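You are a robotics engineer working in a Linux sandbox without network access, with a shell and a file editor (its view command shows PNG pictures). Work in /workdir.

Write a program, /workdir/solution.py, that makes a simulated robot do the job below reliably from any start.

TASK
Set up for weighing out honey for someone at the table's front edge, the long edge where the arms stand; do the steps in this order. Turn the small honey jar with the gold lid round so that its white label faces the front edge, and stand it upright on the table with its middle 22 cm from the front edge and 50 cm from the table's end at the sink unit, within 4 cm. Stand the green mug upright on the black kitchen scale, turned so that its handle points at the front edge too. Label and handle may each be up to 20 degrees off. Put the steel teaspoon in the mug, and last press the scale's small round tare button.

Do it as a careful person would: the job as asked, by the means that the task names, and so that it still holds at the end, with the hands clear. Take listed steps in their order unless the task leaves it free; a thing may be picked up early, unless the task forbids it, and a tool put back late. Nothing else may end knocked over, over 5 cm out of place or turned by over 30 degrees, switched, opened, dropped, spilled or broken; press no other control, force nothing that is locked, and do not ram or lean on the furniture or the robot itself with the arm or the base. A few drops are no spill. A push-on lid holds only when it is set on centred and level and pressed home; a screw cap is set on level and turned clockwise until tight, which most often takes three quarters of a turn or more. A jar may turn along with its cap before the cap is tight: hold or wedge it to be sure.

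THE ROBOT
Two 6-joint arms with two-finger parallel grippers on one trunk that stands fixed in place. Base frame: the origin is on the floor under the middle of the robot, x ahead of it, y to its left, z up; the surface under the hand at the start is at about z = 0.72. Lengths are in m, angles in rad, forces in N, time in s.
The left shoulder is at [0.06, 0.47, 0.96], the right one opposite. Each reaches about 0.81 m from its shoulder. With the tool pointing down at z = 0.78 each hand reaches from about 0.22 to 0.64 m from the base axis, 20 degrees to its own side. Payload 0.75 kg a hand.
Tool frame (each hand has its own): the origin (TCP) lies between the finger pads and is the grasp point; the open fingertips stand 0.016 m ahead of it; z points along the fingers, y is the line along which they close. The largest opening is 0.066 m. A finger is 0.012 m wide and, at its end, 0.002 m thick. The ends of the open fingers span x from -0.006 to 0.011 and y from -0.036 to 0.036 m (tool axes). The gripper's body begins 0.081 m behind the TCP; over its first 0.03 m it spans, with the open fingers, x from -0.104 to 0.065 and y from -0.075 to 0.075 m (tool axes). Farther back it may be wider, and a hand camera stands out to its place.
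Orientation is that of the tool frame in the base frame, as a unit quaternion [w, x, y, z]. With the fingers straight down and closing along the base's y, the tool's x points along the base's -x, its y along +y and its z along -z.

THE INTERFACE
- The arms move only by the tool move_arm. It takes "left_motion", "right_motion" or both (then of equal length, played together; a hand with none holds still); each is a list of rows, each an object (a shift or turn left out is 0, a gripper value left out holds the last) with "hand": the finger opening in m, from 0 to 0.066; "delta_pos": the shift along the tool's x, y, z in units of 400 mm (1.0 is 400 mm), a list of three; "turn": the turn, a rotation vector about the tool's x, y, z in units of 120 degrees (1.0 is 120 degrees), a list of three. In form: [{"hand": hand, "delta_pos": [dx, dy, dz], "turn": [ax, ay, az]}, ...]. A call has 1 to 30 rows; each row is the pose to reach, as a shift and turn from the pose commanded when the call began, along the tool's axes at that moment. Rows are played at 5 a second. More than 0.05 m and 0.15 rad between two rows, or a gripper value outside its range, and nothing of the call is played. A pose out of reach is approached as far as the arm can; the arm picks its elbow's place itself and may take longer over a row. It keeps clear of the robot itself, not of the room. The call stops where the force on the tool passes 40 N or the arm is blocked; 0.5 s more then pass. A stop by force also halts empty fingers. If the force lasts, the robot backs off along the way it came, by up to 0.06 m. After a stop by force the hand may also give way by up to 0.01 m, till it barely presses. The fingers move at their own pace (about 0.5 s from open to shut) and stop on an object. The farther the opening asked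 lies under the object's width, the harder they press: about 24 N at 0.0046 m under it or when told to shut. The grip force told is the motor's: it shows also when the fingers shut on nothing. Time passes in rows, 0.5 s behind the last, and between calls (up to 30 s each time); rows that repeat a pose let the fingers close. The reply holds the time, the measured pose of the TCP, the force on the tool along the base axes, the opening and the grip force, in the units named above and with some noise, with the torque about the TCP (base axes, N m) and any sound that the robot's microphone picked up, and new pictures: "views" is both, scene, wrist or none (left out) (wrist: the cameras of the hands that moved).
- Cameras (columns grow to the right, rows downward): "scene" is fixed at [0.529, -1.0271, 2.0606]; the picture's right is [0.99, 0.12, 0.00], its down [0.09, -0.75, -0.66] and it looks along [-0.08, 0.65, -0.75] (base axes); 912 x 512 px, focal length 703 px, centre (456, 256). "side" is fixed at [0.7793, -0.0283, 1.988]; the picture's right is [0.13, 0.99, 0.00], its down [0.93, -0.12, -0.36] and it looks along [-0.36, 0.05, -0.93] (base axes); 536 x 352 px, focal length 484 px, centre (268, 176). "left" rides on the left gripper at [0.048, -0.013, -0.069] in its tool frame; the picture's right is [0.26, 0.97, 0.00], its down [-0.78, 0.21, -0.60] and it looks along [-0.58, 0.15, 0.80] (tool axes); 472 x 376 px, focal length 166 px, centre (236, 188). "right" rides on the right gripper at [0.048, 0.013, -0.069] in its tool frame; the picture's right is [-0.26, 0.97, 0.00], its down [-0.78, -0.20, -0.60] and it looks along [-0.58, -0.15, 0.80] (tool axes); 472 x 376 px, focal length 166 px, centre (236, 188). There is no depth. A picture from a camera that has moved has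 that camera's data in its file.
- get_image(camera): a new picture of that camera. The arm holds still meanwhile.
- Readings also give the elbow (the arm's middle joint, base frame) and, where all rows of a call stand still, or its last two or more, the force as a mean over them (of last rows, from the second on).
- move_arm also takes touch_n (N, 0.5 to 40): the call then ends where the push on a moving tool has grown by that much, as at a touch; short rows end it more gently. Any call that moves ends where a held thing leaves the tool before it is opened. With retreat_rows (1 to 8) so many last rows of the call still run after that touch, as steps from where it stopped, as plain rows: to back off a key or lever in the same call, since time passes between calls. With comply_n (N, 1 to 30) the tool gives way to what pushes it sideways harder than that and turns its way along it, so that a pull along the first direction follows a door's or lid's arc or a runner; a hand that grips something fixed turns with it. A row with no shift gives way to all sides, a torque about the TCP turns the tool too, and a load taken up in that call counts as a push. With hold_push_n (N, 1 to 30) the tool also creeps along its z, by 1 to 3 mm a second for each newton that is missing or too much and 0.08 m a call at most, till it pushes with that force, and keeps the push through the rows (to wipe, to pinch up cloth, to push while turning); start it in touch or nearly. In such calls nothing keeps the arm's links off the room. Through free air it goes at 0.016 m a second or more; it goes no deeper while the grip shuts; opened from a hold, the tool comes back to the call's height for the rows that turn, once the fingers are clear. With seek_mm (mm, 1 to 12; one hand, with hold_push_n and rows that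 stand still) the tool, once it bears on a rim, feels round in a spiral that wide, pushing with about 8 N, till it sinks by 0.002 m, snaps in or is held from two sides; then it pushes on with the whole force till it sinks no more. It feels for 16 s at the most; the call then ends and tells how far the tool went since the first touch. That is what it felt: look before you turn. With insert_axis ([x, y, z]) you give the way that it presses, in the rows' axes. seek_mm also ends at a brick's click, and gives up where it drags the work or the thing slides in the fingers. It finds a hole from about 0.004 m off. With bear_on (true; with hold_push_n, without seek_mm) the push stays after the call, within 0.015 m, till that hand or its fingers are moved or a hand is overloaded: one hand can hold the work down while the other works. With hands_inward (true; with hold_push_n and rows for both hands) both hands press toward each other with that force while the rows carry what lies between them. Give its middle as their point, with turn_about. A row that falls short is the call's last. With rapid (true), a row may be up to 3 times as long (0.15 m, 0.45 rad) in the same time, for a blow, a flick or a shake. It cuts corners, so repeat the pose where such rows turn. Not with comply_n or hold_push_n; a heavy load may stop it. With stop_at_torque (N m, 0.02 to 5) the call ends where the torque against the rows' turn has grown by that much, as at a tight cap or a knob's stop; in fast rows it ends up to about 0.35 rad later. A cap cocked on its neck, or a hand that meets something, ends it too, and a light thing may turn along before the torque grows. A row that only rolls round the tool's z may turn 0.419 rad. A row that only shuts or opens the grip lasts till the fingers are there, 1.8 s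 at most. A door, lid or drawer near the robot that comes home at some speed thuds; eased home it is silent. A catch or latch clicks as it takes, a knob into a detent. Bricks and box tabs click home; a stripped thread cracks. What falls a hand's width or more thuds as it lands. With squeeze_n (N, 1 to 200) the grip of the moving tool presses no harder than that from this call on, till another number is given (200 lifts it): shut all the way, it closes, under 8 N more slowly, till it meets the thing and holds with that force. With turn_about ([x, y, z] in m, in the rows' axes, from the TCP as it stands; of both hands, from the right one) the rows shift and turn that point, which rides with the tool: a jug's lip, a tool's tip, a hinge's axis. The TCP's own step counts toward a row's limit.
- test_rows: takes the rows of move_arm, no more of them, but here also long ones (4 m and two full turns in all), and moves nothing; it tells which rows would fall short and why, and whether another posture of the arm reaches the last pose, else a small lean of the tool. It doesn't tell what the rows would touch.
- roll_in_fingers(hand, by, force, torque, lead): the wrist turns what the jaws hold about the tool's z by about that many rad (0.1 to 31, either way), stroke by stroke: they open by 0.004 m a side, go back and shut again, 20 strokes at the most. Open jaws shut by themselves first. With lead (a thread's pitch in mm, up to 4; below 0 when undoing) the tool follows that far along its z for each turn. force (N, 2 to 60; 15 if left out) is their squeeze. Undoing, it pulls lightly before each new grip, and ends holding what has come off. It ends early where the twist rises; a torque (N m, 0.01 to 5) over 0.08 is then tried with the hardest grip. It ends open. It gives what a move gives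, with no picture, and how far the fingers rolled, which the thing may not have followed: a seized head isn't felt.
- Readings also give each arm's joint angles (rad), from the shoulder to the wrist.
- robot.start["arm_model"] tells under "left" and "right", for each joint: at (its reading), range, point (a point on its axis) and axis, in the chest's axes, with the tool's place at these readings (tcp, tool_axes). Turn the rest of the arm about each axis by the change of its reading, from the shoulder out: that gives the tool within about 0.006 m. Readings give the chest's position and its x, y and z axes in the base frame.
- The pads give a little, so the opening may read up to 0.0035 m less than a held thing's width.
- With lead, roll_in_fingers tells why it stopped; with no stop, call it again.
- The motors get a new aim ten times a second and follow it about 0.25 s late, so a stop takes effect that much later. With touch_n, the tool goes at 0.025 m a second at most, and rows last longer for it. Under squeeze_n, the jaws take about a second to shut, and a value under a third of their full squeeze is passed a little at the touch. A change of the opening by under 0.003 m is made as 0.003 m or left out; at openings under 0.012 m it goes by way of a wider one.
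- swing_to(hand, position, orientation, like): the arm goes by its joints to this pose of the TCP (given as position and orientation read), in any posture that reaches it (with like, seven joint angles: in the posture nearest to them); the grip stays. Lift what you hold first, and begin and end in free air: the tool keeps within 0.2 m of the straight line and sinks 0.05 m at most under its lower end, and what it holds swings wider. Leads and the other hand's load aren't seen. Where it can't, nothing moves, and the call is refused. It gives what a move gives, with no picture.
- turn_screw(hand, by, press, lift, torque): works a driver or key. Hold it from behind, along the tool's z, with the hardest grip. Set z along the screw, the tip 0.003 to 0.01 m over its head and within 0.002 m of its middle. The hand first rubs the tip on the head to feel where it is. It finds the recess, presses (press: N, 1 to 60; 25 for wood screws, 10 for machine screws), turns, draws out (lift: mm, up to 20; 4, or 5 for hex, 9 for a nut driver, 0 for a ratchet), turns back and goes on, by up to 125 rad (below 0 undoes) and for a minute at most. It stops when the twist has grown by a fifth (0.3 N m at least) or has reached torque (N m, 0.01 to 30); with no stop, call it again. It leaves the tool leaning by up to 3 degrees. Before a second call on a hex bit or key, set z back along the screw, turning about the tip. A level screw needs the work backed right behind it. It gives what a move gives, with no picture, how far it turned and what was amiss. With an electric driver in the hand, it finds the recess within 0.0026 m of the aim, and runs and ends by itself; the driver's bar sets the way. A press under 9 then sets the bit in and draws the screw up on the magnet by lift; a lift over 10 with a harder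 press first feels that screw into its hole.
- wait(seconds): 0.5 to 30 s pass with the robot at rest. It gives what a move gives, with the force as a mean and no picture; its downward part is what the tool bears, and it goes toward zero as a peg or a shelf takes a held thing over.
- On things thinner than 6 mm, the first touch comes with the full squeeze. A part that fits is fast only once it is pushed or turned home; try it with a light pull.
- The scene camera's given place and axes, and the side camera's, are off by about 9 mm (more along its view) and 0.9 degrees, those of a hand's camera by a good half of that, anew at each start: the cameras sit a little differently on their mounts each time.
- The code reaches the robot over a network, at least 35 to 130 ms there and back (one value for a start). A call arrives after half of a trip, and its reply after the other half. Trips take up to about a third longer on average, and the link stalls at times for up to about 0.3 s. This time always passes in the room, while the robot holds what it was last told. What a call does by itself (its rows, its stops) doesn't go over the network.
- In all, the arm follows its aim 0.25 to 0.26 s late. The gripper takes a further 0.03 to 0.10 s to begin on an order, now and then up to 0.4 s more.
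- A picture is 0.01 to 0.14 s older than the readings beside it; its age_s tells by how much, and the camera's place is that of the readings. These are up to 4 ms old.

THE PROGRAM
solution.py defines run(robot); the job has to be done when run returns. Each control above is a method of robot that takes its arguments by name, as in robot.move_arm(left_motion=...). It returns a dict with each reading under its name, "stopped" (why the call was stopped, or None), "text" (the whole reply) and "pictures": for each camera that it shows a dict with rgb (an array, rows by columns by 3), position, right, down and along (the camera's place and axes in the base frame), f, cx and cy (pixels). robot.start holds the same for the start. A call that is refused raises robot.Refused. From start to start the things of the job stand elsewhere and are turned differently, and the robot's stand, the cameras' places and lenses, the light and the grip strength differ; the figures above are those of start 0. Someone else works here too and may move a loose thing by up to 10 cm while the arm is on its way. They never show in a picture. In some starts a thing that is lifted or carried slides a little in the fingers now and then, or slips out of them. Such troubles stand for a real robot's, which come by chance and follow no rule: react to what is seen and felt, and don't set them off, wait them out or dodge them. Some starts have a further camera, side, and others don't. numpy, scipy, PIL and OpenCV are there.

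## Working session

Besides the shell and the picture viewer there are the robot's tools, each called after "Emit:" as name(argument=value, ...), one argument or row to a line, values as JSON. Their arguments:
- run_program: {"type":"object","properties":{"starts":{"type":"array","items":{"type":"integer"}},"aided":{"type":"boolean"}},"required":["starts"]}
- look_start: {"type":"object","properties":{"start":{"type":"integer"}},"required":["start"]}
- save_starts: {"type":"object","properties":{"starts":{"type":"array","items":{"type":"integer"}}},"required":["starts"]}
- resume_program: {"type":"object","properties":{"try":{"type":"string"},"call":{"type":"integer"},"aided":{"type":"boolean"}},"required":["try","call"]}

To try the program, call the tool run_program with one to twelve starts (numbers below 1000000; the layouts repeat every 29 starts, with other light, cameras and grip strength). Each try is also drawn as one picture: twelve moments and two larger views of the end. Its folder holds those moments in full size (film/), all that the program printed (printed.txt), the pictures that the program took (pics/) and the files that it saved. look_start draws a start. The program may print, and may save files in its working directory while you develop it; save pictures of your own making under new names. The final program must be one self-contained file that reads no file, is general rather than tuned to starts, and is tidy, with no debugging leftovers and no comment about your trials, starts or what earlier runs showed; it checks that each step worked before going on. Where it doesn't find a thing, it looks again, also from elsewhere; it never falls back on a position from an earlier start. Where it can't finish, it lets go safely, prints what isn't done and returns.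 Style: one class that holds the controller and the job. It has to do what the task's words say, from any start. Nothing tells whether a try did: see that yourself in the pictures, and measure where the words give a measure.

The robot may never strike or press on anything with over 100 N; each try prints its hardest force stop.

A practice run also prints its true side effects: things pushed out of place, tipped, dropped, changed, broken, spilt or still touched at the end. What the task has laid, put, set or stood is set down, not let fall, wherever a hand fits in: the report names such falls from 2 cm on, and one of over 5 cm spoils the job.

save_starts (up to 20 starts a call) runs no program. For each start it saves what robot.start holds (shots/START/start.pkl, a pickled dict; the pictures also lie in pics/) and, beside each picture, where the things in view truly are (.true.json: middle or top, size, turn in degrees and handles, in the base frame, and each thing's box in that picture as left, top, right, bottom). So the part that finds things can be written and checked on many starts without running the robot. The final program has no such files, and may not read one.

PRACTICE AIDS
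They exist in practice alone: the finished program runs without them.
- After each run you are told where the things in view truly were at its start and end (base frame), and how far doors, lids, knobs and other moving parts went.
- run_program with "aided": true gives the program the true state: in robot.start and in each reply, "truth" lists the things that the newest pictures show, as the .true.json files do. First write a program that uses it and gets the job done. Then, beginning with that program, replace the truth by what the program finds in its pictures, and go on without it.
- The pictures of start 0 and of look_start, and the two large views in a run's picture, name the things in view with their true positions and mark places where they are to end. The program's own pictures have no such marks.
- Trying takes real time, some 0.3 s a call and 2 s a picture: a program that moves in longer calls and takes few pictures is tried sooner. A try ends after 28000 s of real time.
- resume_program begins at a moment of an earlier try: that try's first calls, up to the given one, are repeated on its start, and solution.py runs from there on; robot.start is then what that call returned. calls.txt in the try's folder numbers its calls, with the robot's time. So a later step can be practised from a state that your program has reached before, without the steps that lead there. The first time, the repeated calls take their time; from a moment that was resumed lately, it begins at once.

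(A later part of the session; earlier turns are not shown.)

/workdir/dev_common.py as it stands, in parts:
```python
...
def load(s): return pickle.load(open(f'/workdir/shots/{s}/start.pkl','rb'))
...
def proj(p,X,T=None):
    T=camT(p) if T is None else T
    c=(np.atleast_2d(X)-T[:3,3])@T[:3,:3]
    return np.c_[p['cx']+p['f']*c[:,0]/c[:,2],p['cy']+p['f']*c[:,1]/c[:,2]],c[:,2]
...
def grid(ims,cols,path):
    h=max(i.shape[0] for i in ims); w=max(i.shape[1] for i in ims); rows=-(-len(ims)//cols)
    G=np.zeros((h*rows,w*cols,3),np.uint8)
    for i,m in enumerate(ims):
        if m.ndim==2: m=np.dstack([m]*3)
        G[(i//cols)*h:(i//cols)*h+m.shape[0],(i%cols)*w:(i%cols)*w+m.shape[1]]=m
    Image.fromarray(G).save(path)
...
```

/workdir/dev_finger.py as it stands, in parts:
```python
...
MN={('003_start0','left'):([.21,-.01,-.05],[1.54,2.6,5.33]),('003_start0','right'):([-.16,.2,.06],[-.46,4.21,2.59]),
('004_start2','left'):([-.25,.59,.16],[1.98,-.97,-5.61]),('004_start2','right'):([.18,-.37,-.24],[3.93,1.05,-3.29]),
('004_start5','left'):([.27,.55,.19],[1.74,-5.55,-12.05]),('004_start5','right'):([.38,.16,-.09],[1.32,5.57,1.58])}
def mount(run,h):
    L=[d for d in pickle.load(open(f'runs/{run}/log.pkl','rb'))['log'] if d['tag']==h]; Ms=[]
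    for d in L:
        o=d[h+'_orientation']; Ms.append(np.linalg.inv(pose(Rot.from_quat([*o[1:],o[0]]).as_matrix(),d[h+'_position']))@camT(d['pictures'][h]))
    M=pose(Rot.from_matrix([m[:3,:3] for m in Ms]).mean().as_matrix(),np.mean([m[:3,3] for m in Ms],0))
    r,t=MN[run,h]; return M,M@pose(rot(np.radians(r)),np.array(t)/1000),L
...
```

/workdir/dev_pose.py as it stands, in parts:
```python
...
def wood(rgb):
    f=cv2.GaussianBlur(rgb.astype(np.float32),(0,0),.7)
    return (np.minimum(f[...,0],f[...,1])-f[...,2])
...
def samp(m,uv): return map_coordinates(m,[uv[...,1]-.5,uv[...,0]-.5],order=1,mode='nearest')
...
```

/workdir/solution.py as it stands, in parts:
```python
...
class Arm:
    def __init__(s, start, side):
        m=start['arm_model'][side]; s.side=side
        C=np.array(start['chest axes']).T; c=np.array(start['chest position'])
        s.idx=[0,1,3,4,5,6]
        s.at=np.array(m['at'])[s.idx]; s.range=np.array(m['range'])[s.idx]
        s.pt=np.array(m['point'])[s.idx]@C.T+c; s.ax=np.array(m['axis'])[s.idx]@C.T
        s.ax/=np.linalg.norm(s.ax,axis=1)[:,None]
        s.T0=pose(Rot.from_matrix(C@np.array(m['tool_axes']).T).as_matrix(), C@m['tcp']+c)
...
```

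View /workdir/v/a.png

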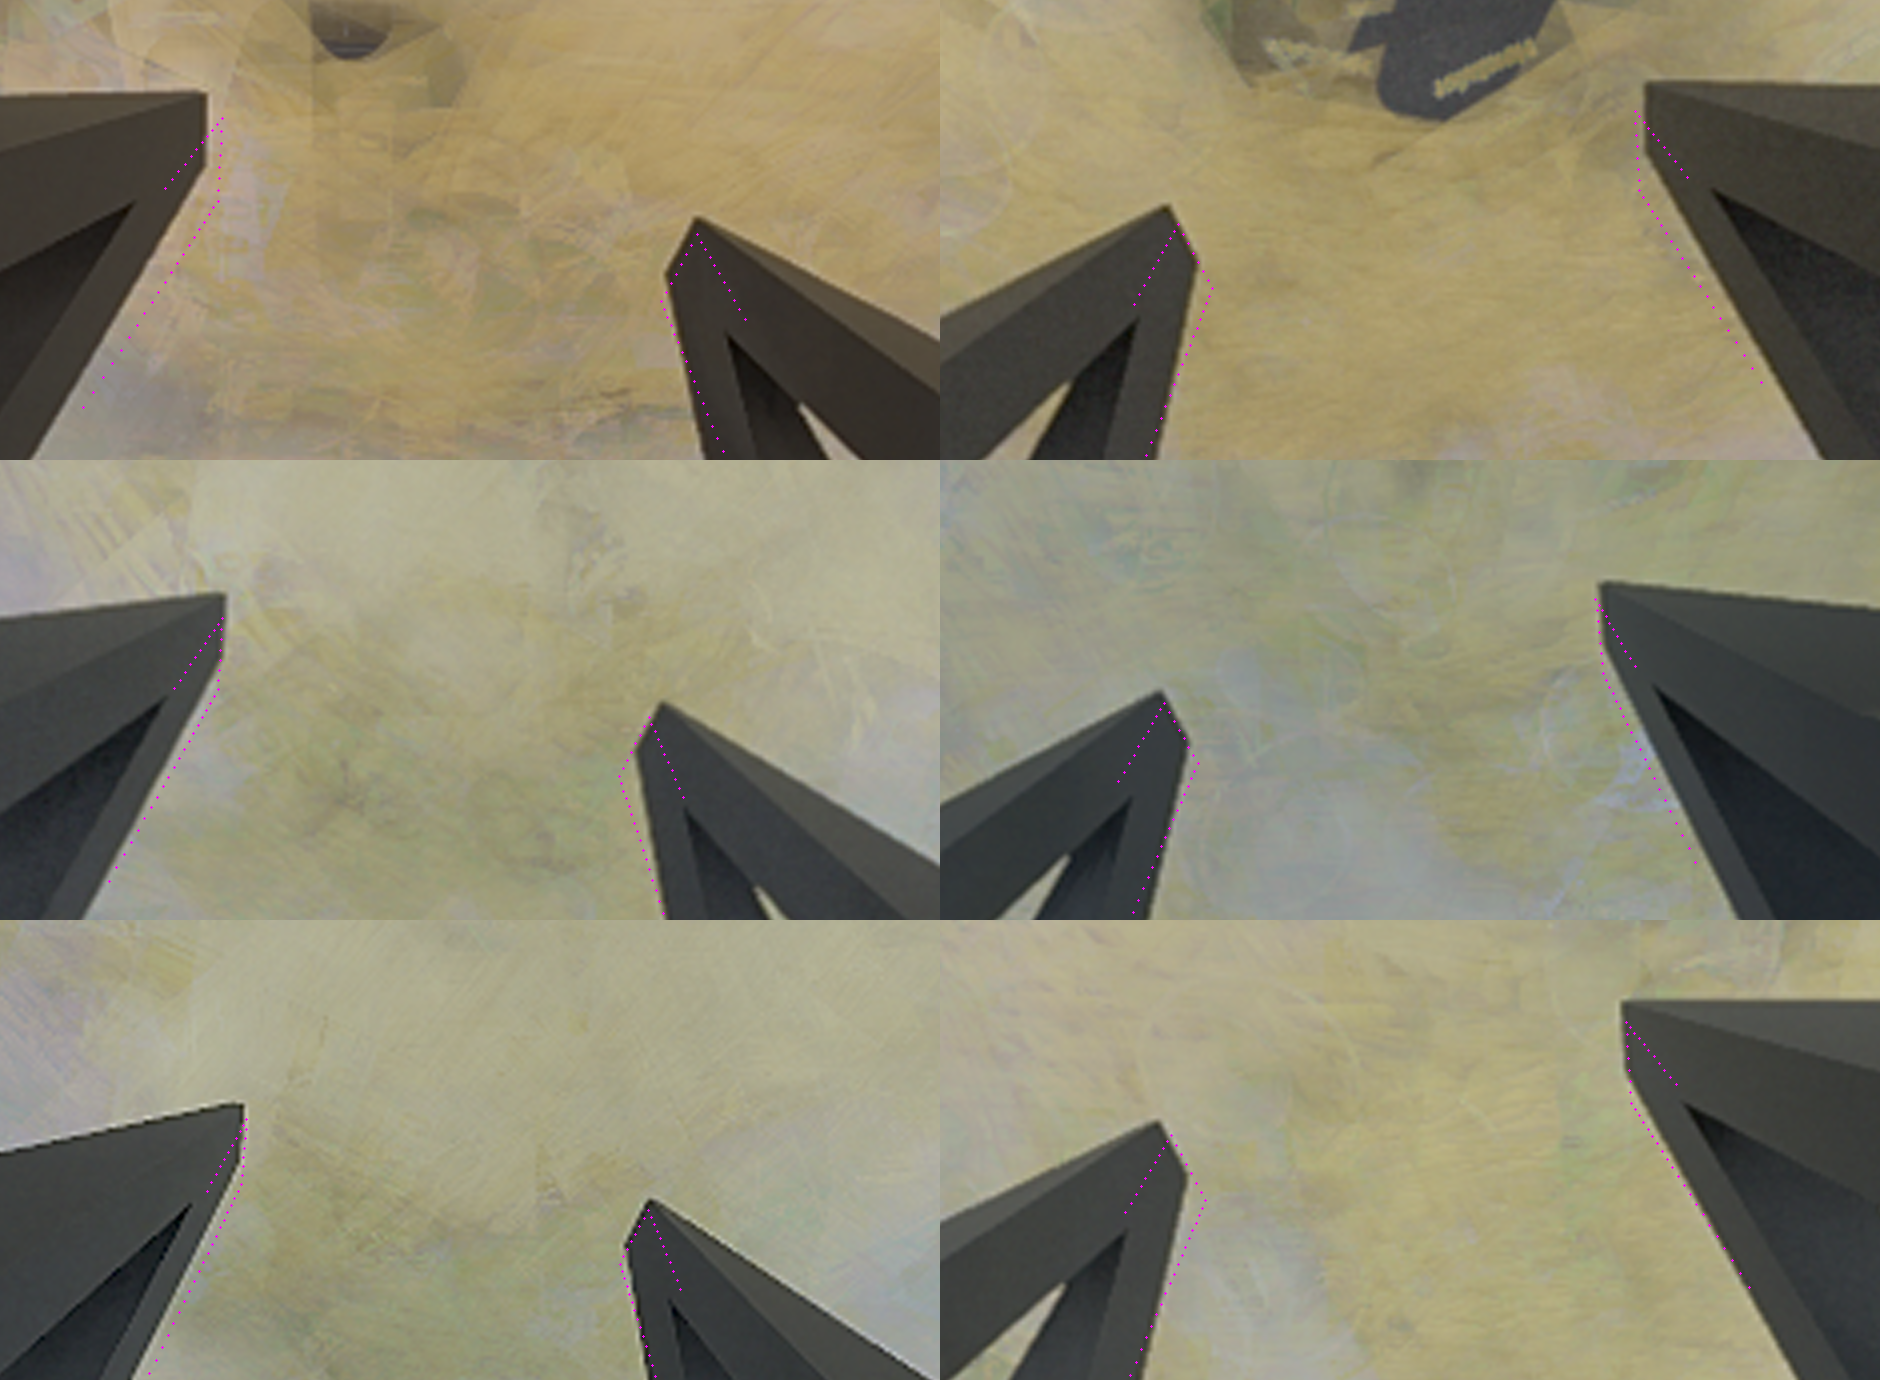

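```bash
cd /workdir; cat > dev_finger2.py <<'E'
from dev_finger import *
S=[]
L5=pickle.load(open('runs/005_start0/log.pkl','rb'))['log']
for k,(run,h) in enumerate(MN):
    M0,M,L=mount(run,h); p=L[0]['pictures'][h]
    S.append((k,M,p,np.percentile([d['pictures'][h]['rgb'].mean(2) for d in L],80,axis=0),.066))
    if k<2:
        for d in L5:
            if d['tag']==h and .02<d[h+'_grip_width']<.06: S.append((k,M,p,d['pictures'][h]['rgb'].mean(2),d[h+'_grip_width']))
def pts(g,w):
    A=np.array([g[0],g[2],.016+g[3]]);B=np.array([g[1],g[2],.016+g[3]]); U=A+[g[4],g[5],-.03]; V=B+[g[6],g[7],-.04]
    X=[];D=[]
    for sg in(-1,1):
        f=lambda P:np.array([P[0],sg*(w/2+P[1]),P[2]])
        for a,b,n,lo,hi in((U,A,14,0,.93),(A,B,5,.25,.75),(B,V,18,.07,1)):
            X.append(f(a)+np.linspace(lo,hi,n)[:,None]*(f(b)-f(a))); D.append(np.tile(-sg*(f(b)-f(a)),(n,1)))
    return np.vstack(X),np.vstack(D)
x=np.r_[.009,-.001,0.0005,0,.006,.018,-.008,.001,np.zeros(18)]
for R in(12,8,5,3,2,2):
    obs=[]
    for k,M,p,g,w in S:
        X,D=pts(x,w); X=X+x[8+3*k:11+3*k]; uv=proj(p,X,M)[0]; d=proj(p,X+1e-3*D,M)[0]-uv; n=np.c_[d[:,1],-d[:,0]]; n/=np.linalg.norm(n,axis=1)[:,None]
        s=np.arange(-R-1,R+1.01,.125); pr=samp(cv2.GaussianBlur(g,(0,0),.7),uv[:,None]+s[None,:,None]*n[:,None]); gr=pr[:,16:]-pr[:,:-16]
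        obs.append((uv+s[8:-8][gr.argmax(1)][:,None]*n,n,gr.max(1)>25))
    def res(x):
        return np.r_[np.concatenate([(((proj(p,pts(x,w)[0]+x[8+3*k:11+3*k],M)[0]-e)*n).sum(1)*ok)/.3 for (k,M,p,g,w),(e,n,ok) in zip(S,obs)]),x[8:]/.0015]
    r=least_squares(res,x,loss='cauchy',f_scale=R/2,x_scale=.001); x=r.x
    print(R,np.mean([o[2].mean() for o in obs]),np.median(np.abs(r.fun))*.3,x[:8]*1000)
print(x[8:].reshape(-1,3)*1000)
ims=[]
HULL=np.array([[.009,0,.016],[-.001,0,.016],[.017,.021,-.018],[.021,.036,-.035],[.024,.04,-.06],[.024,0,-.06],[-.016,0,-.06],[-.016,.04,-.06]])
for d in [L5[i] for i in(0,1,2,4,5,6,7,9)]:
    h=d['tag']; k=int(h=='right'); M=mount('003_start0',h)[1]; p=d['pictures'][h]; im=(255*(p['rgb']/255.)**.6).astype(np.uint8); w=d[h+'_grip_width']
    for sg in(-1,1):
        X=(HULL+[0,w/2,0])*[1,sg,1]+x[8+3*k:11+3*k]; uv,z=proj(p,X,M); cv2.polylines(im,[cv2.convexHull(uv.astype(np.int32))],True,(255,0,255))
    ims.append(im)
grid(ims,4,'v/a.png')
E
python3 dev_finger2.py
```

```text
12 0.9986486486486486 0.17810725955229215 [  8.87  -1.52   0.31   0.78   5.15  15.74 -13.14   3.37]
8 1.0 0.16820728866333848 [  8.95  -1.43   0.26   0.62   5.32  15.68 -14.16   3.84]
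5 1.0 0.17206314983420648 [  8.98  -1.4    0.24   0.59   5.3   15.69 -14.34   3.91]
3 1.0 0.15182625333935312 [  8.98  -1.4    0.24   0.57   5.32  15.7  -14.23   3.87]
2 1.0 0.14093164338472514 [  9.    -1.39   0.23   0.54   5.27  15.89 -14.29   3.89]
2 1.0 0.14458812056091566 [  8.98  -1.41   0.24   0.56   5.23  16.   -14.23   3.88]
[[-0.01 -1.7  -0.36]
 [ 1.04  0.71 -1.19]
 [ 0.64  0.35 -0.01]
 [-0.7   0.31  0.15]
 [-0.97 -0.63  0.71]
 [ 0.03 -0.66  0.39]]
```

View /workdir/v/a.png

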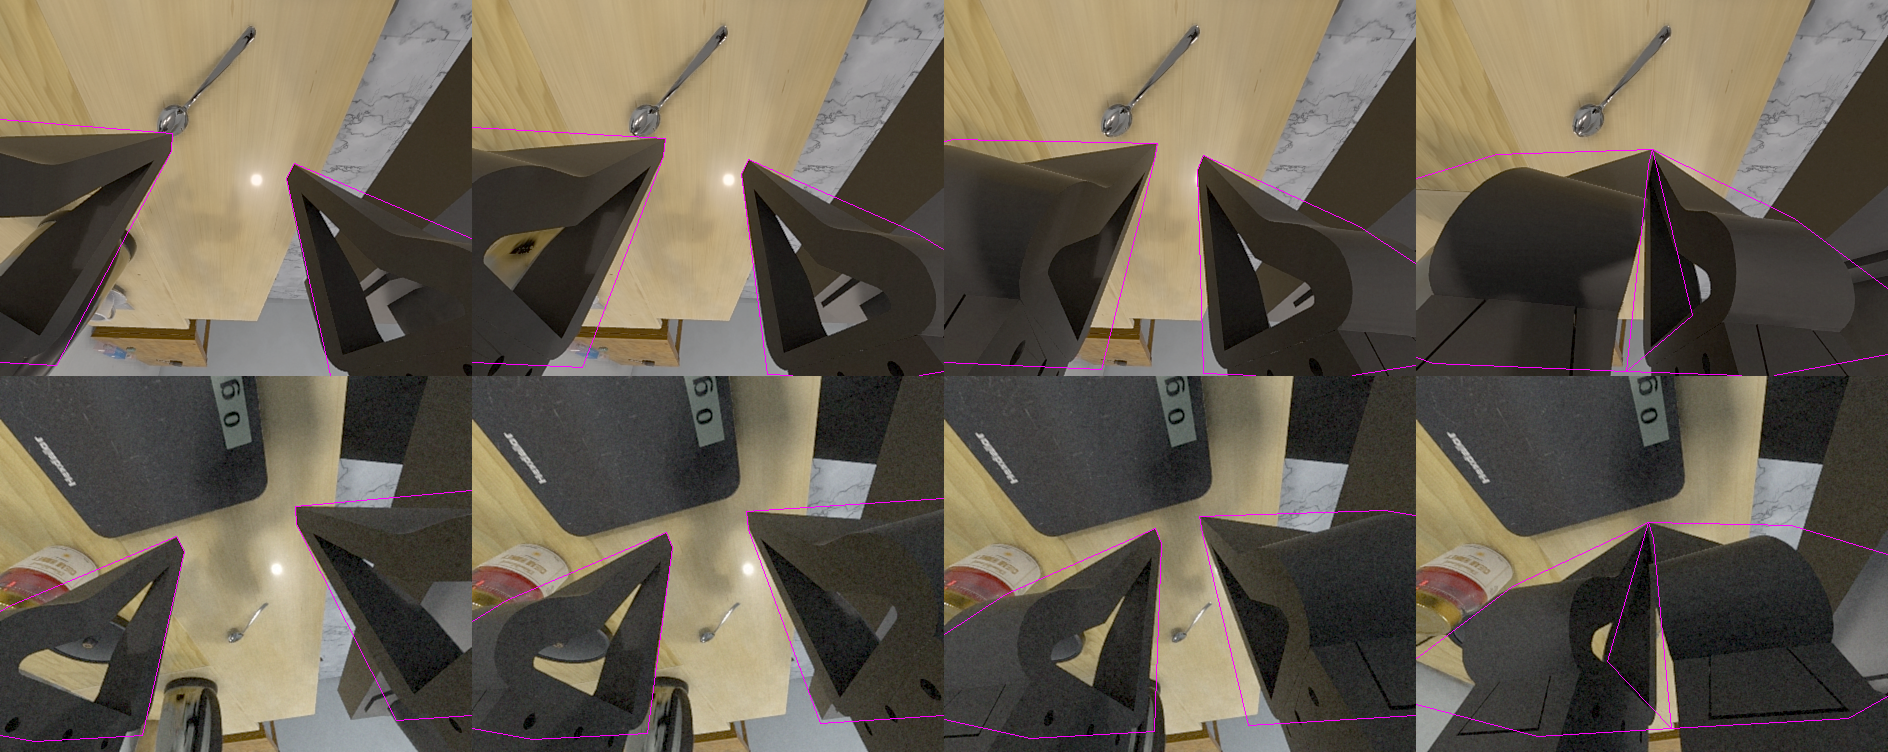

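```bash
cd /workdir
mkdir -p src; cat > src/a_head.py <<'E'
"""Set up for weighing out honey: jar, mug on the scale, spoon in the mug, tare.

Lengths are in m and angles in rad, in the base frame. The arms' readings are degrees off, so
the program first calibrates both arms and all cameras on the grain of the table. Each thing
is then moved in a loop of look, plan, grip, set down and look again.
"""
from itertools import combinations, product
from types import SimpleNamespace as Record

import cv2
import numpy as np
from scipy.ndimage import map_coordinates
from scipy.optimize import least_squares
from scipy.spatial.transform import Rotation

TABLE = 0.72
HANDS = ("left", "right")
UP = np.array([0.0, 0.0, 1.0])
DEG = np.pi / 180

# The gripper in tool axes. For a finger, y counts outward from its pad.
OPEN = 0.066
TIP = np.array([0.004, 0.0, 0.0165])
FINGER_EDGE = np.array([[0.0142, 0.0162, -0.0135], [0.009, 0.0002, 0.0165],
                        [-0.0014, 0.0002, 0.0165], [-0.0156, 0.0041, -0.0235]])
FINGER_HULL = np.vstack([FINGER_EDGE, [[0.018, 0.034, -0.035], [0.02, 0.04, -0.06], [0.02, 0.005, -0.06],
                                       [-0.031, 0.006, -0.066], [-0.045, 0.008, -0.1], [-0.045, 0.045, -0.1]]])

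# Friction: how far each joint trails its command, and the middle of that band.
BAND = np.array([0.003, 0.019, 0.007, 0.004, 0.005, 0.003])
SAG = np.array([0.0, -0.008, 0.001, 0.0, 0.0, 0.0])
E
cat > src/b_geometry.py <<'E'


# ---------------------------------------------------------------- geometry and kinematics

def wrap(angle):
    return (angle + np.pi) % (2 * np.pi) - np.pi


def heading(angle):
    """Level unit vectors in the given directions."""
    return np.stack([np.cos(angle), np.sin(angle), np.zeros(np.shape(angle))], -1)


def bearing(vector):
    return np.arctan2(vector[..., 1], vector[..., 0])


def length(vector):
    return np.linalg.norm(vector, axis=-1)


def about(axis, angle):
    """Rotation matrices about the x (0), y (1) or z (2) axis."""
    i, j = (axis + 1) % 3, (axis + 2) % 3
    turn = np.zeros(np.shape(angle) + (3, 3))
    turn[..., axis, axis] = 1
    turn[..., i, i] = turn[..., j, j] = np.cos(angle)
    turn[..., j, i] = np.sin(angle)
    turn[..., i, j] = -np.sin(angle)
    return turn


def pose(axes=np.eye(3), origin=np.zeros(3)):
    result = np.zeros(np.broadcast_shapes(np.shape(axes)[:-2], np.shape(origin)[:-1]) + (4, 4))
    result[..., :3, :3], result[..., :3, 3], result[..., 3, 3] = axes, origin, 1
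    return result


def nudge(numbers):
    """The pose made of a rotation vector and a shift."""
    return pose(Rotation.from_rotvec(numbers[:3]).as_matrix(), numbers[3:6])


def shifted(frame, by):
    return pose(frame[..., :3, :3], frame[..., :3, 3] + by)


def carry(frame, points):
    """Points given in a frame (or in each of many), in the base frame."""
    return np.asarray(points) @ np.swapaxes(frame[..., :3, :3], -1, -2) + frame[..., None, :3, 3]


def rotation_vector(frame):
    return Rotation.from_matrix(frame[..., :3, :3]).as_rotvec()


def tool_pose(tips, yaw, tilt):
    """Fingertips at `tips`, closing level; the hand camera looks toward yaw, and they lean that way by tilt."""
    axes = about(2, yaw) @ about(1, np.pi - tilt)
    return pose(axes, tips - axes @ TIP)


def make_arm(start, side):
    model = start["arm_model"][side]
    shoulder, elbow, wrist = np.array(model["point"])[[1, 3, 5]]
    upper, limits = elbow - shoulder, np.array(model["range"])[[0, 1, 3, 4, 5, 6]]
    limits[2, 0], limits[4, 0] = 0.5, 0.15  # clear of the stretched elbow and the straight wrist
    return Record(side=side, sign=1 if side == "left" else -1, shoulder=shoulder + start["chest position"],
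                  links=(length(upper), length(wrist - elbow), length(model["tcp"] - wrist)), limits=limits,
                  rise=np.arcsin(upper[2] / length(upper)) + model["at"][1],
                  error=np.zeros(15), fingers=np.zeros(3), sag=SAG.copy(), opening=OPEN, command=None)


def forward(arm, joints):
    """Tool poses at these joint angles, with the elbow's and the wrist's places."""
    q = np.moveaxis(joints, -1, 0)
    upper = about(2, q[0]) @ about(1, q[1] - arm.rise)
    fore = about(2, q[0]) @ about(1, q[1] + q[2] - np.pi / 2)
    axes = fore @ about(0, q[3]) @ about(1, q[4]) @ about(0, q[5]) @ about(1, np.pi / 2)
    elbow = arm.shoulder + arm.links[0] * upper[..., 0]
    wrist = elbow + arm.links[1] * fore[..., 0]
    return pose(axes, wrist + arm.links[2] * axes[..., 2]), elbow, wrist


def inverse(arm, tool):
    """Joint angles for tool poses. Out of reach the elbow comes out straight, beyond its limit."""
    upper, fore, hand = arm.links
    wrist = tool[..., :3, 3] - hand * tool[..., :3, 2] - arm.shoulder
    out, span, yaw = length(wrist[..., :2]), length(wrist), bearing(wrist)
    rise = np.arctan2(wrist[..., 2], out) + np.arccos(
        np.clip((upper ** 2 + span ** 2 - fore ** 2) / (2 * upper * span), -1, 1))
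    slope = np.arctan2(wrist[..., 2] - upper * np.sin(rise), out - upper * np.cos(rise))
    rest = about(1, slope) @ about(2, -yaw) @ tool[..., :3, :3] @ about(1, -np.pi / 2)
    return np.stack([yaw, arm.rise - rise, np.pi / 2 - slope - arm.rise + rise,
                     np.arctan2(rest[..., 1, 0], -rest[..., 2, 0]), np.arccos(np.clip(rest[..., 0, 0], -1, 1)),
                     np.arctan2(rest[..., 0, 1], rest[..., 0, 2])], -1)


def true_pose(arm, joints):
    """Where the tool truly is at these readings, after the calibration."""
    return shifted(forward(arm, joints + arm.error[:6])[0], arm.error[6:9]) @ pose(origin=arm.fingers)


def joints_for(arm, tool):
    """The readings at which the tool truly has these poses."""
    return inverse(arm, shifted(tool @ pose(origin=-arm.fingers), -arm.error[6:9])) - arm.error[:6]


def slack(arm, joints):
    """How far the nearest joint is from its limit."""
    return np.minimum(joints - arm.limits[:, 0], arm.limits[:, 1] - joints).min(-1)


def on_fingers(points, opening):
    """Points of one finger, on both fingers."""
    return [(points + [0, opening / 2, 0]) * [1, side, 1] for side in (-1, 1)]
E
cat > src/c_views.py <<'E'


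# ---------------------------------------------------------------- pictures

def blur(image, sigma):
    return cv2.GaussianBlur(image, (0, 0), sigma)


def project(view, points, camera=None):
    """Pixels (column, row) of points; far outside the picture for points behind the camera."""
    camera = view.pose if camera is None else camera
    seen = (points - camera[:3, 3]) @ camera[:3, :3]
    return np.where(seen[..., 2:] > 1e-3, view.centre + view.f * seen[..., :2] / np.maximum(seen[..., 2:], 1e-3), -1e4)


def sample(image, pixels):
    """Values of a picture between its pixels; 0 outside."""
    if image.ndim == 3:
        return np.stack([sample(image[..., k], pixels) for k in range(image.shape[2])], -1)
    return map_coordinates(image, [pixels[..., 1], pixels[..., 0]], order=1, mode="constant")


def level_grid(corner, shape, step, height):
    rows, columns = np.mgrid[:shape[0], :shape[1]]
    return np.stack([corner[0] + rows * step, corner[1] + columns * step, np.full(shape, height)], -1)


def remap(image, pixels):
    return cv2.remap(image, np.clip(pixels, -1e4, 1e4).astype(np.float32), None, cv2.INTER_LINEAR)


def camera_pose(view, error):
    """A camera's true pose. For a hand, error holds joint offsets, a shift of the arm and one of the mount."""
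    if view.arm is None:
        return view.mount @ nudge(error)
    return shifted(forward(view.arm, view.joints + error[:6])[0], error[6:9]) @ view.mount @ nudge(error[9:])


def lens(view):
    """A hand camera's pose in the axes of the fingers."""
    return pose(origin=-view.arm.fingers) @ view.mount @ nudge(view.arm.error[9:])


def clear_of_fingers(view):
    clear = np.ones(view.rgb.shape[:2], np.uint8)
    if view.arm is not None:
        for hull in on_fingers(FINGER_HULL, view.opening):
            cv2.fillConvexPoly(clear, cv2.convexHull(np.int32(project(view, hull, lens(view)).round())), 0)
    return cv2.erode(clear, np.ones((5, 5), np.uint8), borderValue=0).astype(np.float32)


def wood_colour(views):
    """The table's colour in one camera: the commonest one among the yellowish points of its top."""
    points = level_grid((0.25, -0.25), (50, 70), 0.01, TABLE).reshape(-1, 3)
    colours = np.vstack([sample(view.rgb, project(view, points))[sample(view.clear, project(view, points)) > 0.5]
                         for view in views])
    yellow = colours[:, :2].min(1) - colours[:, 2]
    return np.median(colours[yellow > 0.5 * np.percentile(yellow, 90)], 0)


def add_colours(view, wood):
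    """Colour measures that are 0 on the wood, whatever the camera's cast: light, blue and green."""
    colour = np.log(blur(view.rgb, 0.6) / wood + 0.06) - np.log(1.06)
    view.colour = colour
    view.light = colour.mean(2)
    view.blue = colour[..., 2] - colour[..., :2].mean(2)
    view.green = colour[..., 1] - colour[..., 0]
    view.wood = np.float32((np.abs(blur(view.blue, 1) + 0.05) < 0.25) & (np.abs(blur(view.green, 1)) < 0.12)
                           & (view.light > -1.0))


def strongest_edges(image, pixels, normals, reach):
    """Along each normal, the place where the picture rises most steeply, and by how much."""
    steps = np.arange(-reach - 1, reach + 1.01, 0.2)
    profile = sample(image, pixels[:, None] + steps[:, None] * normals[:, None])
    rise = profile[:, 10:] - profile[:, :-10]
    return pixels + steps[5:-5][rise.argmax(1)][:, None] * normals, rise.max(1)


# ---------------------------------------------------------------- calibration

def find_fingers(views):
    """Points on the fingers' outline, where one hand's pictures show them, and the outline's normals."""
    view = views[0]
    image = blur(np.percentile([each.rgb.mean(2) for each in views], 85, axis=0).astype(np.float32), 0.7)
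    points, along = [], []
    for side, edge in zip((1, -1), on_fingers(FINGER_EDGE, view.opening)):
        for a, b, shares in zip(edge, edge[1:], (np.linspace(0, 0.9, 12), np.linspace(0.25, 0.75, 5),
                                                 np.linspace(0.1, 1, 14))):
            points += [a + share * (b - a) for share in shares]
            along += [side * (b - a)] * len(shares)
    points, camera = np.array(points), lens(view)
    tangents = project(view, points + 0.01 * np.array(along), camera) - project(view, points, camera)
    normals = tangents[:, ::-1] * [1, -1] / length(tangents)[:, None]
    shifts = np.array(list(product(np.linspace(-0.012, 0.012, 17), np.linspace(-0.012, 0.012, 17),
                                   np.linspace(-0.022, 0.022, 23)))) @ camera[:3, :3].T
    pixels = project(view, points + shifts[:, None], camera)
    contrast = np.minimum(sample(image, pixels + 2 * normals) - sample(image, pixels - 2 * normals), 60)
    edges, rise = strongest_edges(image, pixels[contrast.sum(1).argmax()], normals, 4)
    return points[rise > 15], edges[rise > 15], normals[rise > 15]


def finger_misfit(view, outline, error, shift=0.0):
    points, edges, normals = outline
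    return ((project(view, points + shift, view.mount @ nudge(error[9:])) - edges) * normals).sum(1)


def table_texture(view, step, only_wood):
    """The table top as this view shows it from above, without slow changes of light, and where that is valid."""
    grid = level_grid((0.15, -0.6), (int(0.85 / step), int(1.25 / step)), step, TABLE)
    pixels, offset = project(view, grid), grid - view.pose[:3, 3]
    usable = view.clear * cv2.erode(view.wood, np.ones((3, 3), np.uint8)) if only_wood else view.clear
    valid = np.float32((remap(usable, pixels) > 0.95) & (length(offset) ** 2 / -offset[..., 2] / view.f < 0.012))
    image = remap(view.light if only_wood else view.light - view.blue, pixels) * valid
    fine, coarse = (blur(image, sigma) / (blur(valid, sigma) + 1e-6) for sigma in (1.1, 4))
    limit = 0.06 if only_wood else 0.15
    return Record(grid=grid, valid=valid, image=np.clip(fine - coarse, -limit, limit) * valid)


def match_textures(first, second, step, search, half=14):
    """Patches of one texture found in the other: both places on the table, and a 2 x 2 weight."""
    shared = cv2.blur(first.valid * second.valid, (2 * half + 1,) * 2) > 0.85
    wide, matches = half + search, []
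    for i, j in product(*(range(wide, size - wide, 18 if step < 0.002 else 9) for size in shared.shape)):
        if not shared[i, j]:
            continue
        score = cv2.matchTemplate(second.image[i - wide:i + wide + 1, j - wide:j + wide + 1],
                                  first.image[i - half:i + half + 1, j - half:j + half + 1], cv2.TM_CCORR_NORMED)
        peak = np.array(np.unravel_index(score.argmax(), score.shape))
        if score.max() < 0.55 or peak.min() == 0 or peak.max() == 2 * search:
            continue
        c = score[peak[0] - 1:peak[0] + 2, peak[1] - 1:peak[1] + 2]
        cross = (c[2, 0] + c[0, 2] - c[0, 0] - c[2, 2]) / 4
        curve = np.array([[2 * c[1, 1] - c[0, 1] - c[2, 1], cross], [cross, 2 * c[1, 1] - c[1, 0] - c[1, 2]]])
        sharpness, directions = np.linalg.eigh(curve)
        if sharpness[0] < 0.003:
            continue
        rest = np.linalg.solve(curve, [(c[2, 1] - c[0, 1]) / 2, (c[1, 2] - c[1, 0]) / 2])
        if np.abs(rest).max() < 1:
            weight = (directions * np.sqrt(sharpness / (1.02 - c[1, 1]))).T * 2 / step
            matches.append((first.grid[i, j], first.grid[i, j] + step * np.append(peak - search + rest, 0), weight))
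    return matches


def on_table(cameras, rays):
    """Where rays, given in their cameras' axes, meet the table top."""
    rays = np.einsum("nij,nj->ni", cameras[:, :3, :3], rays)
    return cameras[:, :2, 3] + rays[:, :2] * ((TABLE - cameras[:, 2, 3]) / rays[:, 2])[:, None]


def adjust_cameras(views, errors, outlines, step, search, only_wood):
    """Change the cameras' errors till the views agree about the table. Gives each camera's count of good matches."""
    textures = [table_texture(view, step, only_wood) for view in views]
    pairs, rays, weights = [], [], []
    for pair in combinations(range(len(views)), 2):
        for *places, weight in match_textures(textures[pair[0]], textures[pair[1]], step, search):
            pairs.append(pair)
            rays.append([(place - views[k].pose[:3, 3]) @ views[k].pose[:3, :3] for k, place in zip(pair, places)])
            weights.append(weight)
    if not pairs:
        return dict.fromkeys(errors, 0)
    pairs, rays, weights = np.array(pairs), np.array(rays), np.array(weights)
    mount = [0.6 * DEG] * 3 + [0.004, 0.004, 0.009]
    spread = np.concatenate([[0.3 * DEG] * 3 + [3 * DEG] * 3 + [0.007] * 3 + mount if name in HANDS
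                             else 1.7 * np.array(mount) for name in errors])
    cuts = np.cumsum([len(error) for error in errors.values()])[:-1]
    sample_view = {view.name: view for view in views}

    def misfit(numbers):
        trial = dict(zip(errors, np.split(numbers * spread, cuts)))
        cameras = np.array([camera_pose(view, trial[view.name]) for view in views])
        apart = on_table(cameras[pairs[:, 0]], rays[:, 0]) - on_table(cameras[pairs[:, 1]], rays[:, 1])
        fingers = [finger_misfit(sample_view[name], outline, trial[name]) for name, outline in outlines.items()]
        return np.concatenate([np.einsum("nij,nj->ni", weights, apart).ravel(), *fingers])

    numbers = np.concatenate(list(errors.values())) / spread
    for tolerance in np.geomspace(search, 1, 8):
        rest = misfit(numbers)
        slopes = np.array([misfit(numbers + 1e-4 * unit) - rest for unit in np.eye(len(numbers))]) / 1e-4
        trust = 0.1 / (1 + (rest / tolerance) ** 2) ** 2
        trust[2 * len(pairs):] *= 10
        numbers -= np.linalg.solve((slopes * trust) @ slopes.T + np.eye(len(numbers)), (slopes * trust) @ rest + numbers)
    for error, new in zip(errors.values(), np.split(numbers * spread, cuts)):
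        error[:] = new
    good = pairs[length(misfit(numbers)[:2 * len(pairs)].reshape(-1, 2)) < 1]
    return {name: sum(views[k].name == name for k in good.ravel()) for name in errors}
E
cat > src/f_control.py <<'E'


class HoneySetup:
    """The controller of both arms and the job."""

    def __init__(self, robot):
        self.robot, self.reading = robot, robot.start
        self.arms = {side: make_arm(robot.start, side) for side in HANDS}
        self.errors = {name: self.arms[name].error if name in HANDS else np.zeros(6)
                       for name in robot.start["pictures"]}
        self.wood = {}
        self.views = []
        for arm in self.arms.values():
            arm.command = self.joints(arm)

    # ------------------------------------------------------------ moving an arm

    def read_pose(self, arm):
        w, x, y, z = self.reading[arm.side + "_orientation"]
        return pose(Rotation.from_quat([x, y, z, w]).as_matrix(), self.reading[arm.side + "_position"])

    def joints(self, arm):
        return inverse(arm, self.read_pose(arm))

    def tool(self, arm):
        return true_pose(arm, self.joints(arm))

    def width(self, arm):
        return self.reading[arm.side + "_grip_width"]

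    def send(self, arm, commands, **options):
        """Play joint commands as rows, split where they lie too far apart. False if a call was stopped."""
        steps = [arm.command]
        for command in commands:
            step = np.linalg.inv(forward(arm, steps[-1])[0]) @ forward(arm, command)[0]
            parts = int(max(length(step[:3, 3]) / 0.044, length(rotation_vector(step)) / 0.135)) + 1
            steps += list(np.linspace(steps[-1], command, parts + 1)[1:])
        for first in range(1, len(steps), 22):
            chunk = np.array(steps[first:first + 22])
            moves = np.linalg.inv(forward(arm, arm.command)[0]) @ forward(arm, chunk)[0]
            rows = [{"hand": arm.opening, "delta_pos": (move[:3, 3] / 0.4).tolist(),
                     "turn": (rotation_vector(move) / (120 * DEG)).tolist()} for move in moves]
            self.reading = self.robot.move_arm(**{arm.side + "_motion": rows}, **options)
            arm.command = chunk[-1]
            if self.reading["stopped"]:
                arm.command = self.joints(arm)
                return False
        return True

    def follow(self, arm, path):
        """Go along a path of joint readings, each joint's command leading by its friction."""
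        lead, commands = np.zeros(6), []
        steps = np.diff(np.vstack([self.joints(arm), path]), axis=0)
        for joints, step in zip(path, steps):
            lead = np.clip(lead + step / 0.003, -1, 1)
            commands.append(joints + arm.sag + 0.9 * lead * BAND)
        if not self.send(arm, commands):
            return False
        slid = lead * steps[-4:].sum(0) > 0.008
        arm.sag += 0.6 * slid * (arm.command - self.joints(arm) - lead * BAND - arm.sag)
        return True

    def settle(self, arm, target, tolerance=0.0015):
        """Push the joints on that friction has left short of a pose. Gives the distance that remains."""
        goal = joints_for(arm, target)
        for _ in range(6):
            if length(self.tool(arm)[:3, 3] - target[:3, 3]) < tolerance:
                break
            joints = self.joints(arm)
            short, lead = goal - joints, arm.command - joints - arm.sag
            push = np.sign(short) * np.maximum(np.sign(short) * lead, 0.8 * BAND) + short
            if not self.send(arm, [joints + arm.sag + np.where(np.abs(short) > 0.0018, push, 0)]):
                break
        return length(self.tool(arm)[:3, 3] - target[:3, 3])

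    def relax(self, arm):
        """Put the command in the middle of the friction, so that the arm neither creeps nor presses."""
        self.send(arm, [self.joints(arm) + arm.sag])

    def swing(self, arm, goal, pace=0.11):
        """Go straight in the joints."""
        here = self.joints(arm)
        count = int(length((goal - here) * [2.5, 2.5, 1.5, 1, 1, 1]) / pace * 1.3) + 2
        return self.follow(arm, here + eased(count)[:, None] * (goal - here))

    def set_opening(self, arm, opening):
        arm.opening = opening
        self.send(arm, [self.joints(arm) + arm.sag] * 4)

    # ------------------------------------------------------------ looking

    def snap(self, name):
        """A new picture as a view."""
        arm = self.arms.get(name)
        if arm:
            self.relax(arm)
        picture = self.robot.get_image(camera=name)["pictures"][name]
        axes = Rotation.from_matrix(np.transpose([picture["right"], picture["down"], picture["along"]])).as_matrix()
        view = Record(name=name, arm=arm, rgb=np.float32(picture["rgb"]), f=picture["f"],
                      centre=np.array([picture["cx"], picture["cy"]]) - 0.5, mount=pose(axes, picture["position"]))
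        if arm:
            view.joints, view.opening = self.joints(arm), self.width(arm)
            view.mount = np.linalg.inv(self.read_pose(arm)) @ view.mount
        self.prepare(view)
        self.views.append(view)
        return view

    def prepare(self, view):
        view.pose = camera_pose(view, self.errors[view.name])
        view.clear = clear_of_fingers(view)
        if view.name in self.wood:
            add_colours(view, self.wood[view.name])

    def calibrate(self):
        """Find the errors of arms and cameras from all views so far. True if both hands are well tied in."""
        by_camera = {name: [view for view in self.views if view.name == name] for name in self.errors}
        outlines = {}
        for side, arm in self.arms.items():
            views = by_camera[side]
            mount = pose(Rotation.from_matrix([view.mount[:3, :3] for view in views]).mean().as_matrix(),
                         np.mean([view.mount[:3, 3] for view in views], 0))
            outlines[side] = find_fingers(views)
            arm.error[12:] = least_squares(
                lambda shift: finger_misfit(views[0], outlines[side], np.append(arm.error[:12], shift)),
                np.zeros(3), loss="soft_l1", x_scale=0.001).x
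        for step, search, only_wood in ((0.004, 22, False), (0.004, 8, False), (0.0015, 12, True), (0.0015, 4, True)):
            for name, views in by_camera.items():
                for view in views:
                    self.prepare(view)
                self.wood[name] = wood_colour(views)
                for view in views:
                    add_colours(view, self.wood[name])
            matches = adjust_cameras(self.views, self.errors, outlines, step, search, only_wood)
        for side, arm in self.arms.items():
            arm.fingers = least_squares(lambda shift: finger_misfit(by_camera[side][0], outlines[side], arm.error, shift),
                                        np.zeros(3), loss="soft_l1", x_scale=0.001).x
        for view in self.views:
            self.prepare(view)
        self.matches = matches
        return all(matches[side] > 300 and len(outlines[side][0]) > 40 for side in HANDS)

    def home(self, arm):
        return joints_for(arm, tool_pose(np.array([0.25, 0.5 * arm.sign, 1.07]), 0.0, 0.0))

    def survey(self, stations):
        for arm in self.arms.values():
            self.swing(arm, self.home(arm))
        for arm in self.arms.values():
            for x, y, z, yaw, tilt in stations:
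                self.swing(arm, joints_for(arm, tool_pose(np.array([x, y * arm.sign, z]), yaw * arm.sign, tilt)))
                self.snap(arm.side)
            self.swing(arm, self.home(arm))
        for name in self.errors:
            if name not in HANDS:
                self.snap(name)
E
cat >> src/b_geometry.py <<'E'


def eased(count):
    """Shares of the way from 0 to 1 that start and end gently."""
    share = np.linspace(0, 1, count + 1)[1:]
    return share - 0.6 * np.sin(2 * np.pi * share) / (2 * np.pi)
E
cat >> src/a_head.py <<'E'

# Where the left hand looks from at first (x, y, z, yaw, tilt); the right one mirrors it.
SURVEY = [(0.33, 0.33, 1.04, -0.1, 0.0), (0.46, 0.30, 1.02, -1.3, 0.1), (0.45, 0.16, 1.0, -2.3, -0.1),
          (0.52, 0.08, 1.0, -1.0, 0.35), (0.32, 0.04, 1.0, -0.4, 0.0), (0.47, 0.12, 0.99, 0.8, -0.15),
          (0.45, 0.2, 0.99, 0.1, -0.3)]
E
cat > build.sh <<'E'
#!/bin/bash
cd /workdir; cat src/*.py > prog.py; cat prog.py "$@" > solution.py; python3 -m py_compile solution.py
E
chmod +x build.sh
cat > exp3.py <<'E'

import pickle
def run(robot):
    job=HoneySetup(robot); log=[]; lag=[]
    class Spy:
        start=robot.start
        def move_arm(s,**k):
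            r=robot.move_arm(**k)
            if r['stopped']: print('STOP',r['stopped'])
            return r
        def get_image(s,camera):
            r=robot.get_image(camera=camera); log.append((camera,{k:v for k,v in job.reading.items() if k!='pictures'},r['pictures'][camera])); return r
    job.robot=Spy()
    f=job.follow
    def follow(arm,path):
        ok=f(arm,path); lag.append((arm.side,path,arm.command.copy(),job.joints(arm),arm.sag.copy())); return ok
    job.follow=follow
    try: job.survey(SURVEY)
    finally: pickle.dump(dict(start=robot.start,log=log,lag=lag),open('log.pkl','wb'))
E
./build.sh exp3.py; python3 -c "
from prog import *; from dev_common import load
np.set_printoptions(linewidth=200,suppress=True,precision=3)
st=load(0); j=HoneySetup(Record(start=st))
for a in j.arms.values():
    print(a.links,a.rise,j.joints(a),st[a.side+'_joint angles'],np.abs(forward(a,j.joints(a))[0]-j.read_pose(a)).max())
a=j.arms['left']
for x,y,z,yaw,t in SURVEY:
    q=joints_for(a,tool_pose(np.array([x,y,z]),yaw,t)); print(q,slack(a,q))
print(j.home(a))
"
```

```text
(np.float64(0.30586325375893064), np.float64(0.2999705485543539), np.float64(0.19972135589365497)) 1.3749318427613912 [-0.921  0.371  1.16   0.001  1.625 -0.919] [0.92, 0.37, 0.0, 1.161, 0.0, 1.627, 0.918] 5.551115123125783e-16
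(np.float64(0.3058618152041866), np.float64(0.3000019666602204), np.float64(0.19981451398734779)) 1.3748249216002517 [ 0.897  0.247  1.444 -0.002  1.463  0.897] [0.895, 0.248, 0.0, 1.443, 0.0, 1.464, 0.894] 2.220446049250313e-16
[-0.474 -0.17   1.772  0.     1.539 -0.374] 0.6604427843381715
[-0.369  0.221  1.363 -0.08   1.497  0.934] 0.7018963798238822
[-0.723  0.509  0.989  0.1    1.642  1.584] 0.4893916875260107
[-0.665  0.715  0.665 -0.114  1.43   0.332] 0.16517768951292955
[-1.022  0.549  0.917  0.     1.675 -0.622] 0.41686730970324826
[-0.64   0.763  0.582 -0.153  1.814 -1.476] 0.08207387187545656
[-0.522  0.653  0.807 -0.185  1.922 -0.665] 0.27673101055831095
[ 0.153 -0.533  1.979 -0.     1.696  0.153]
```

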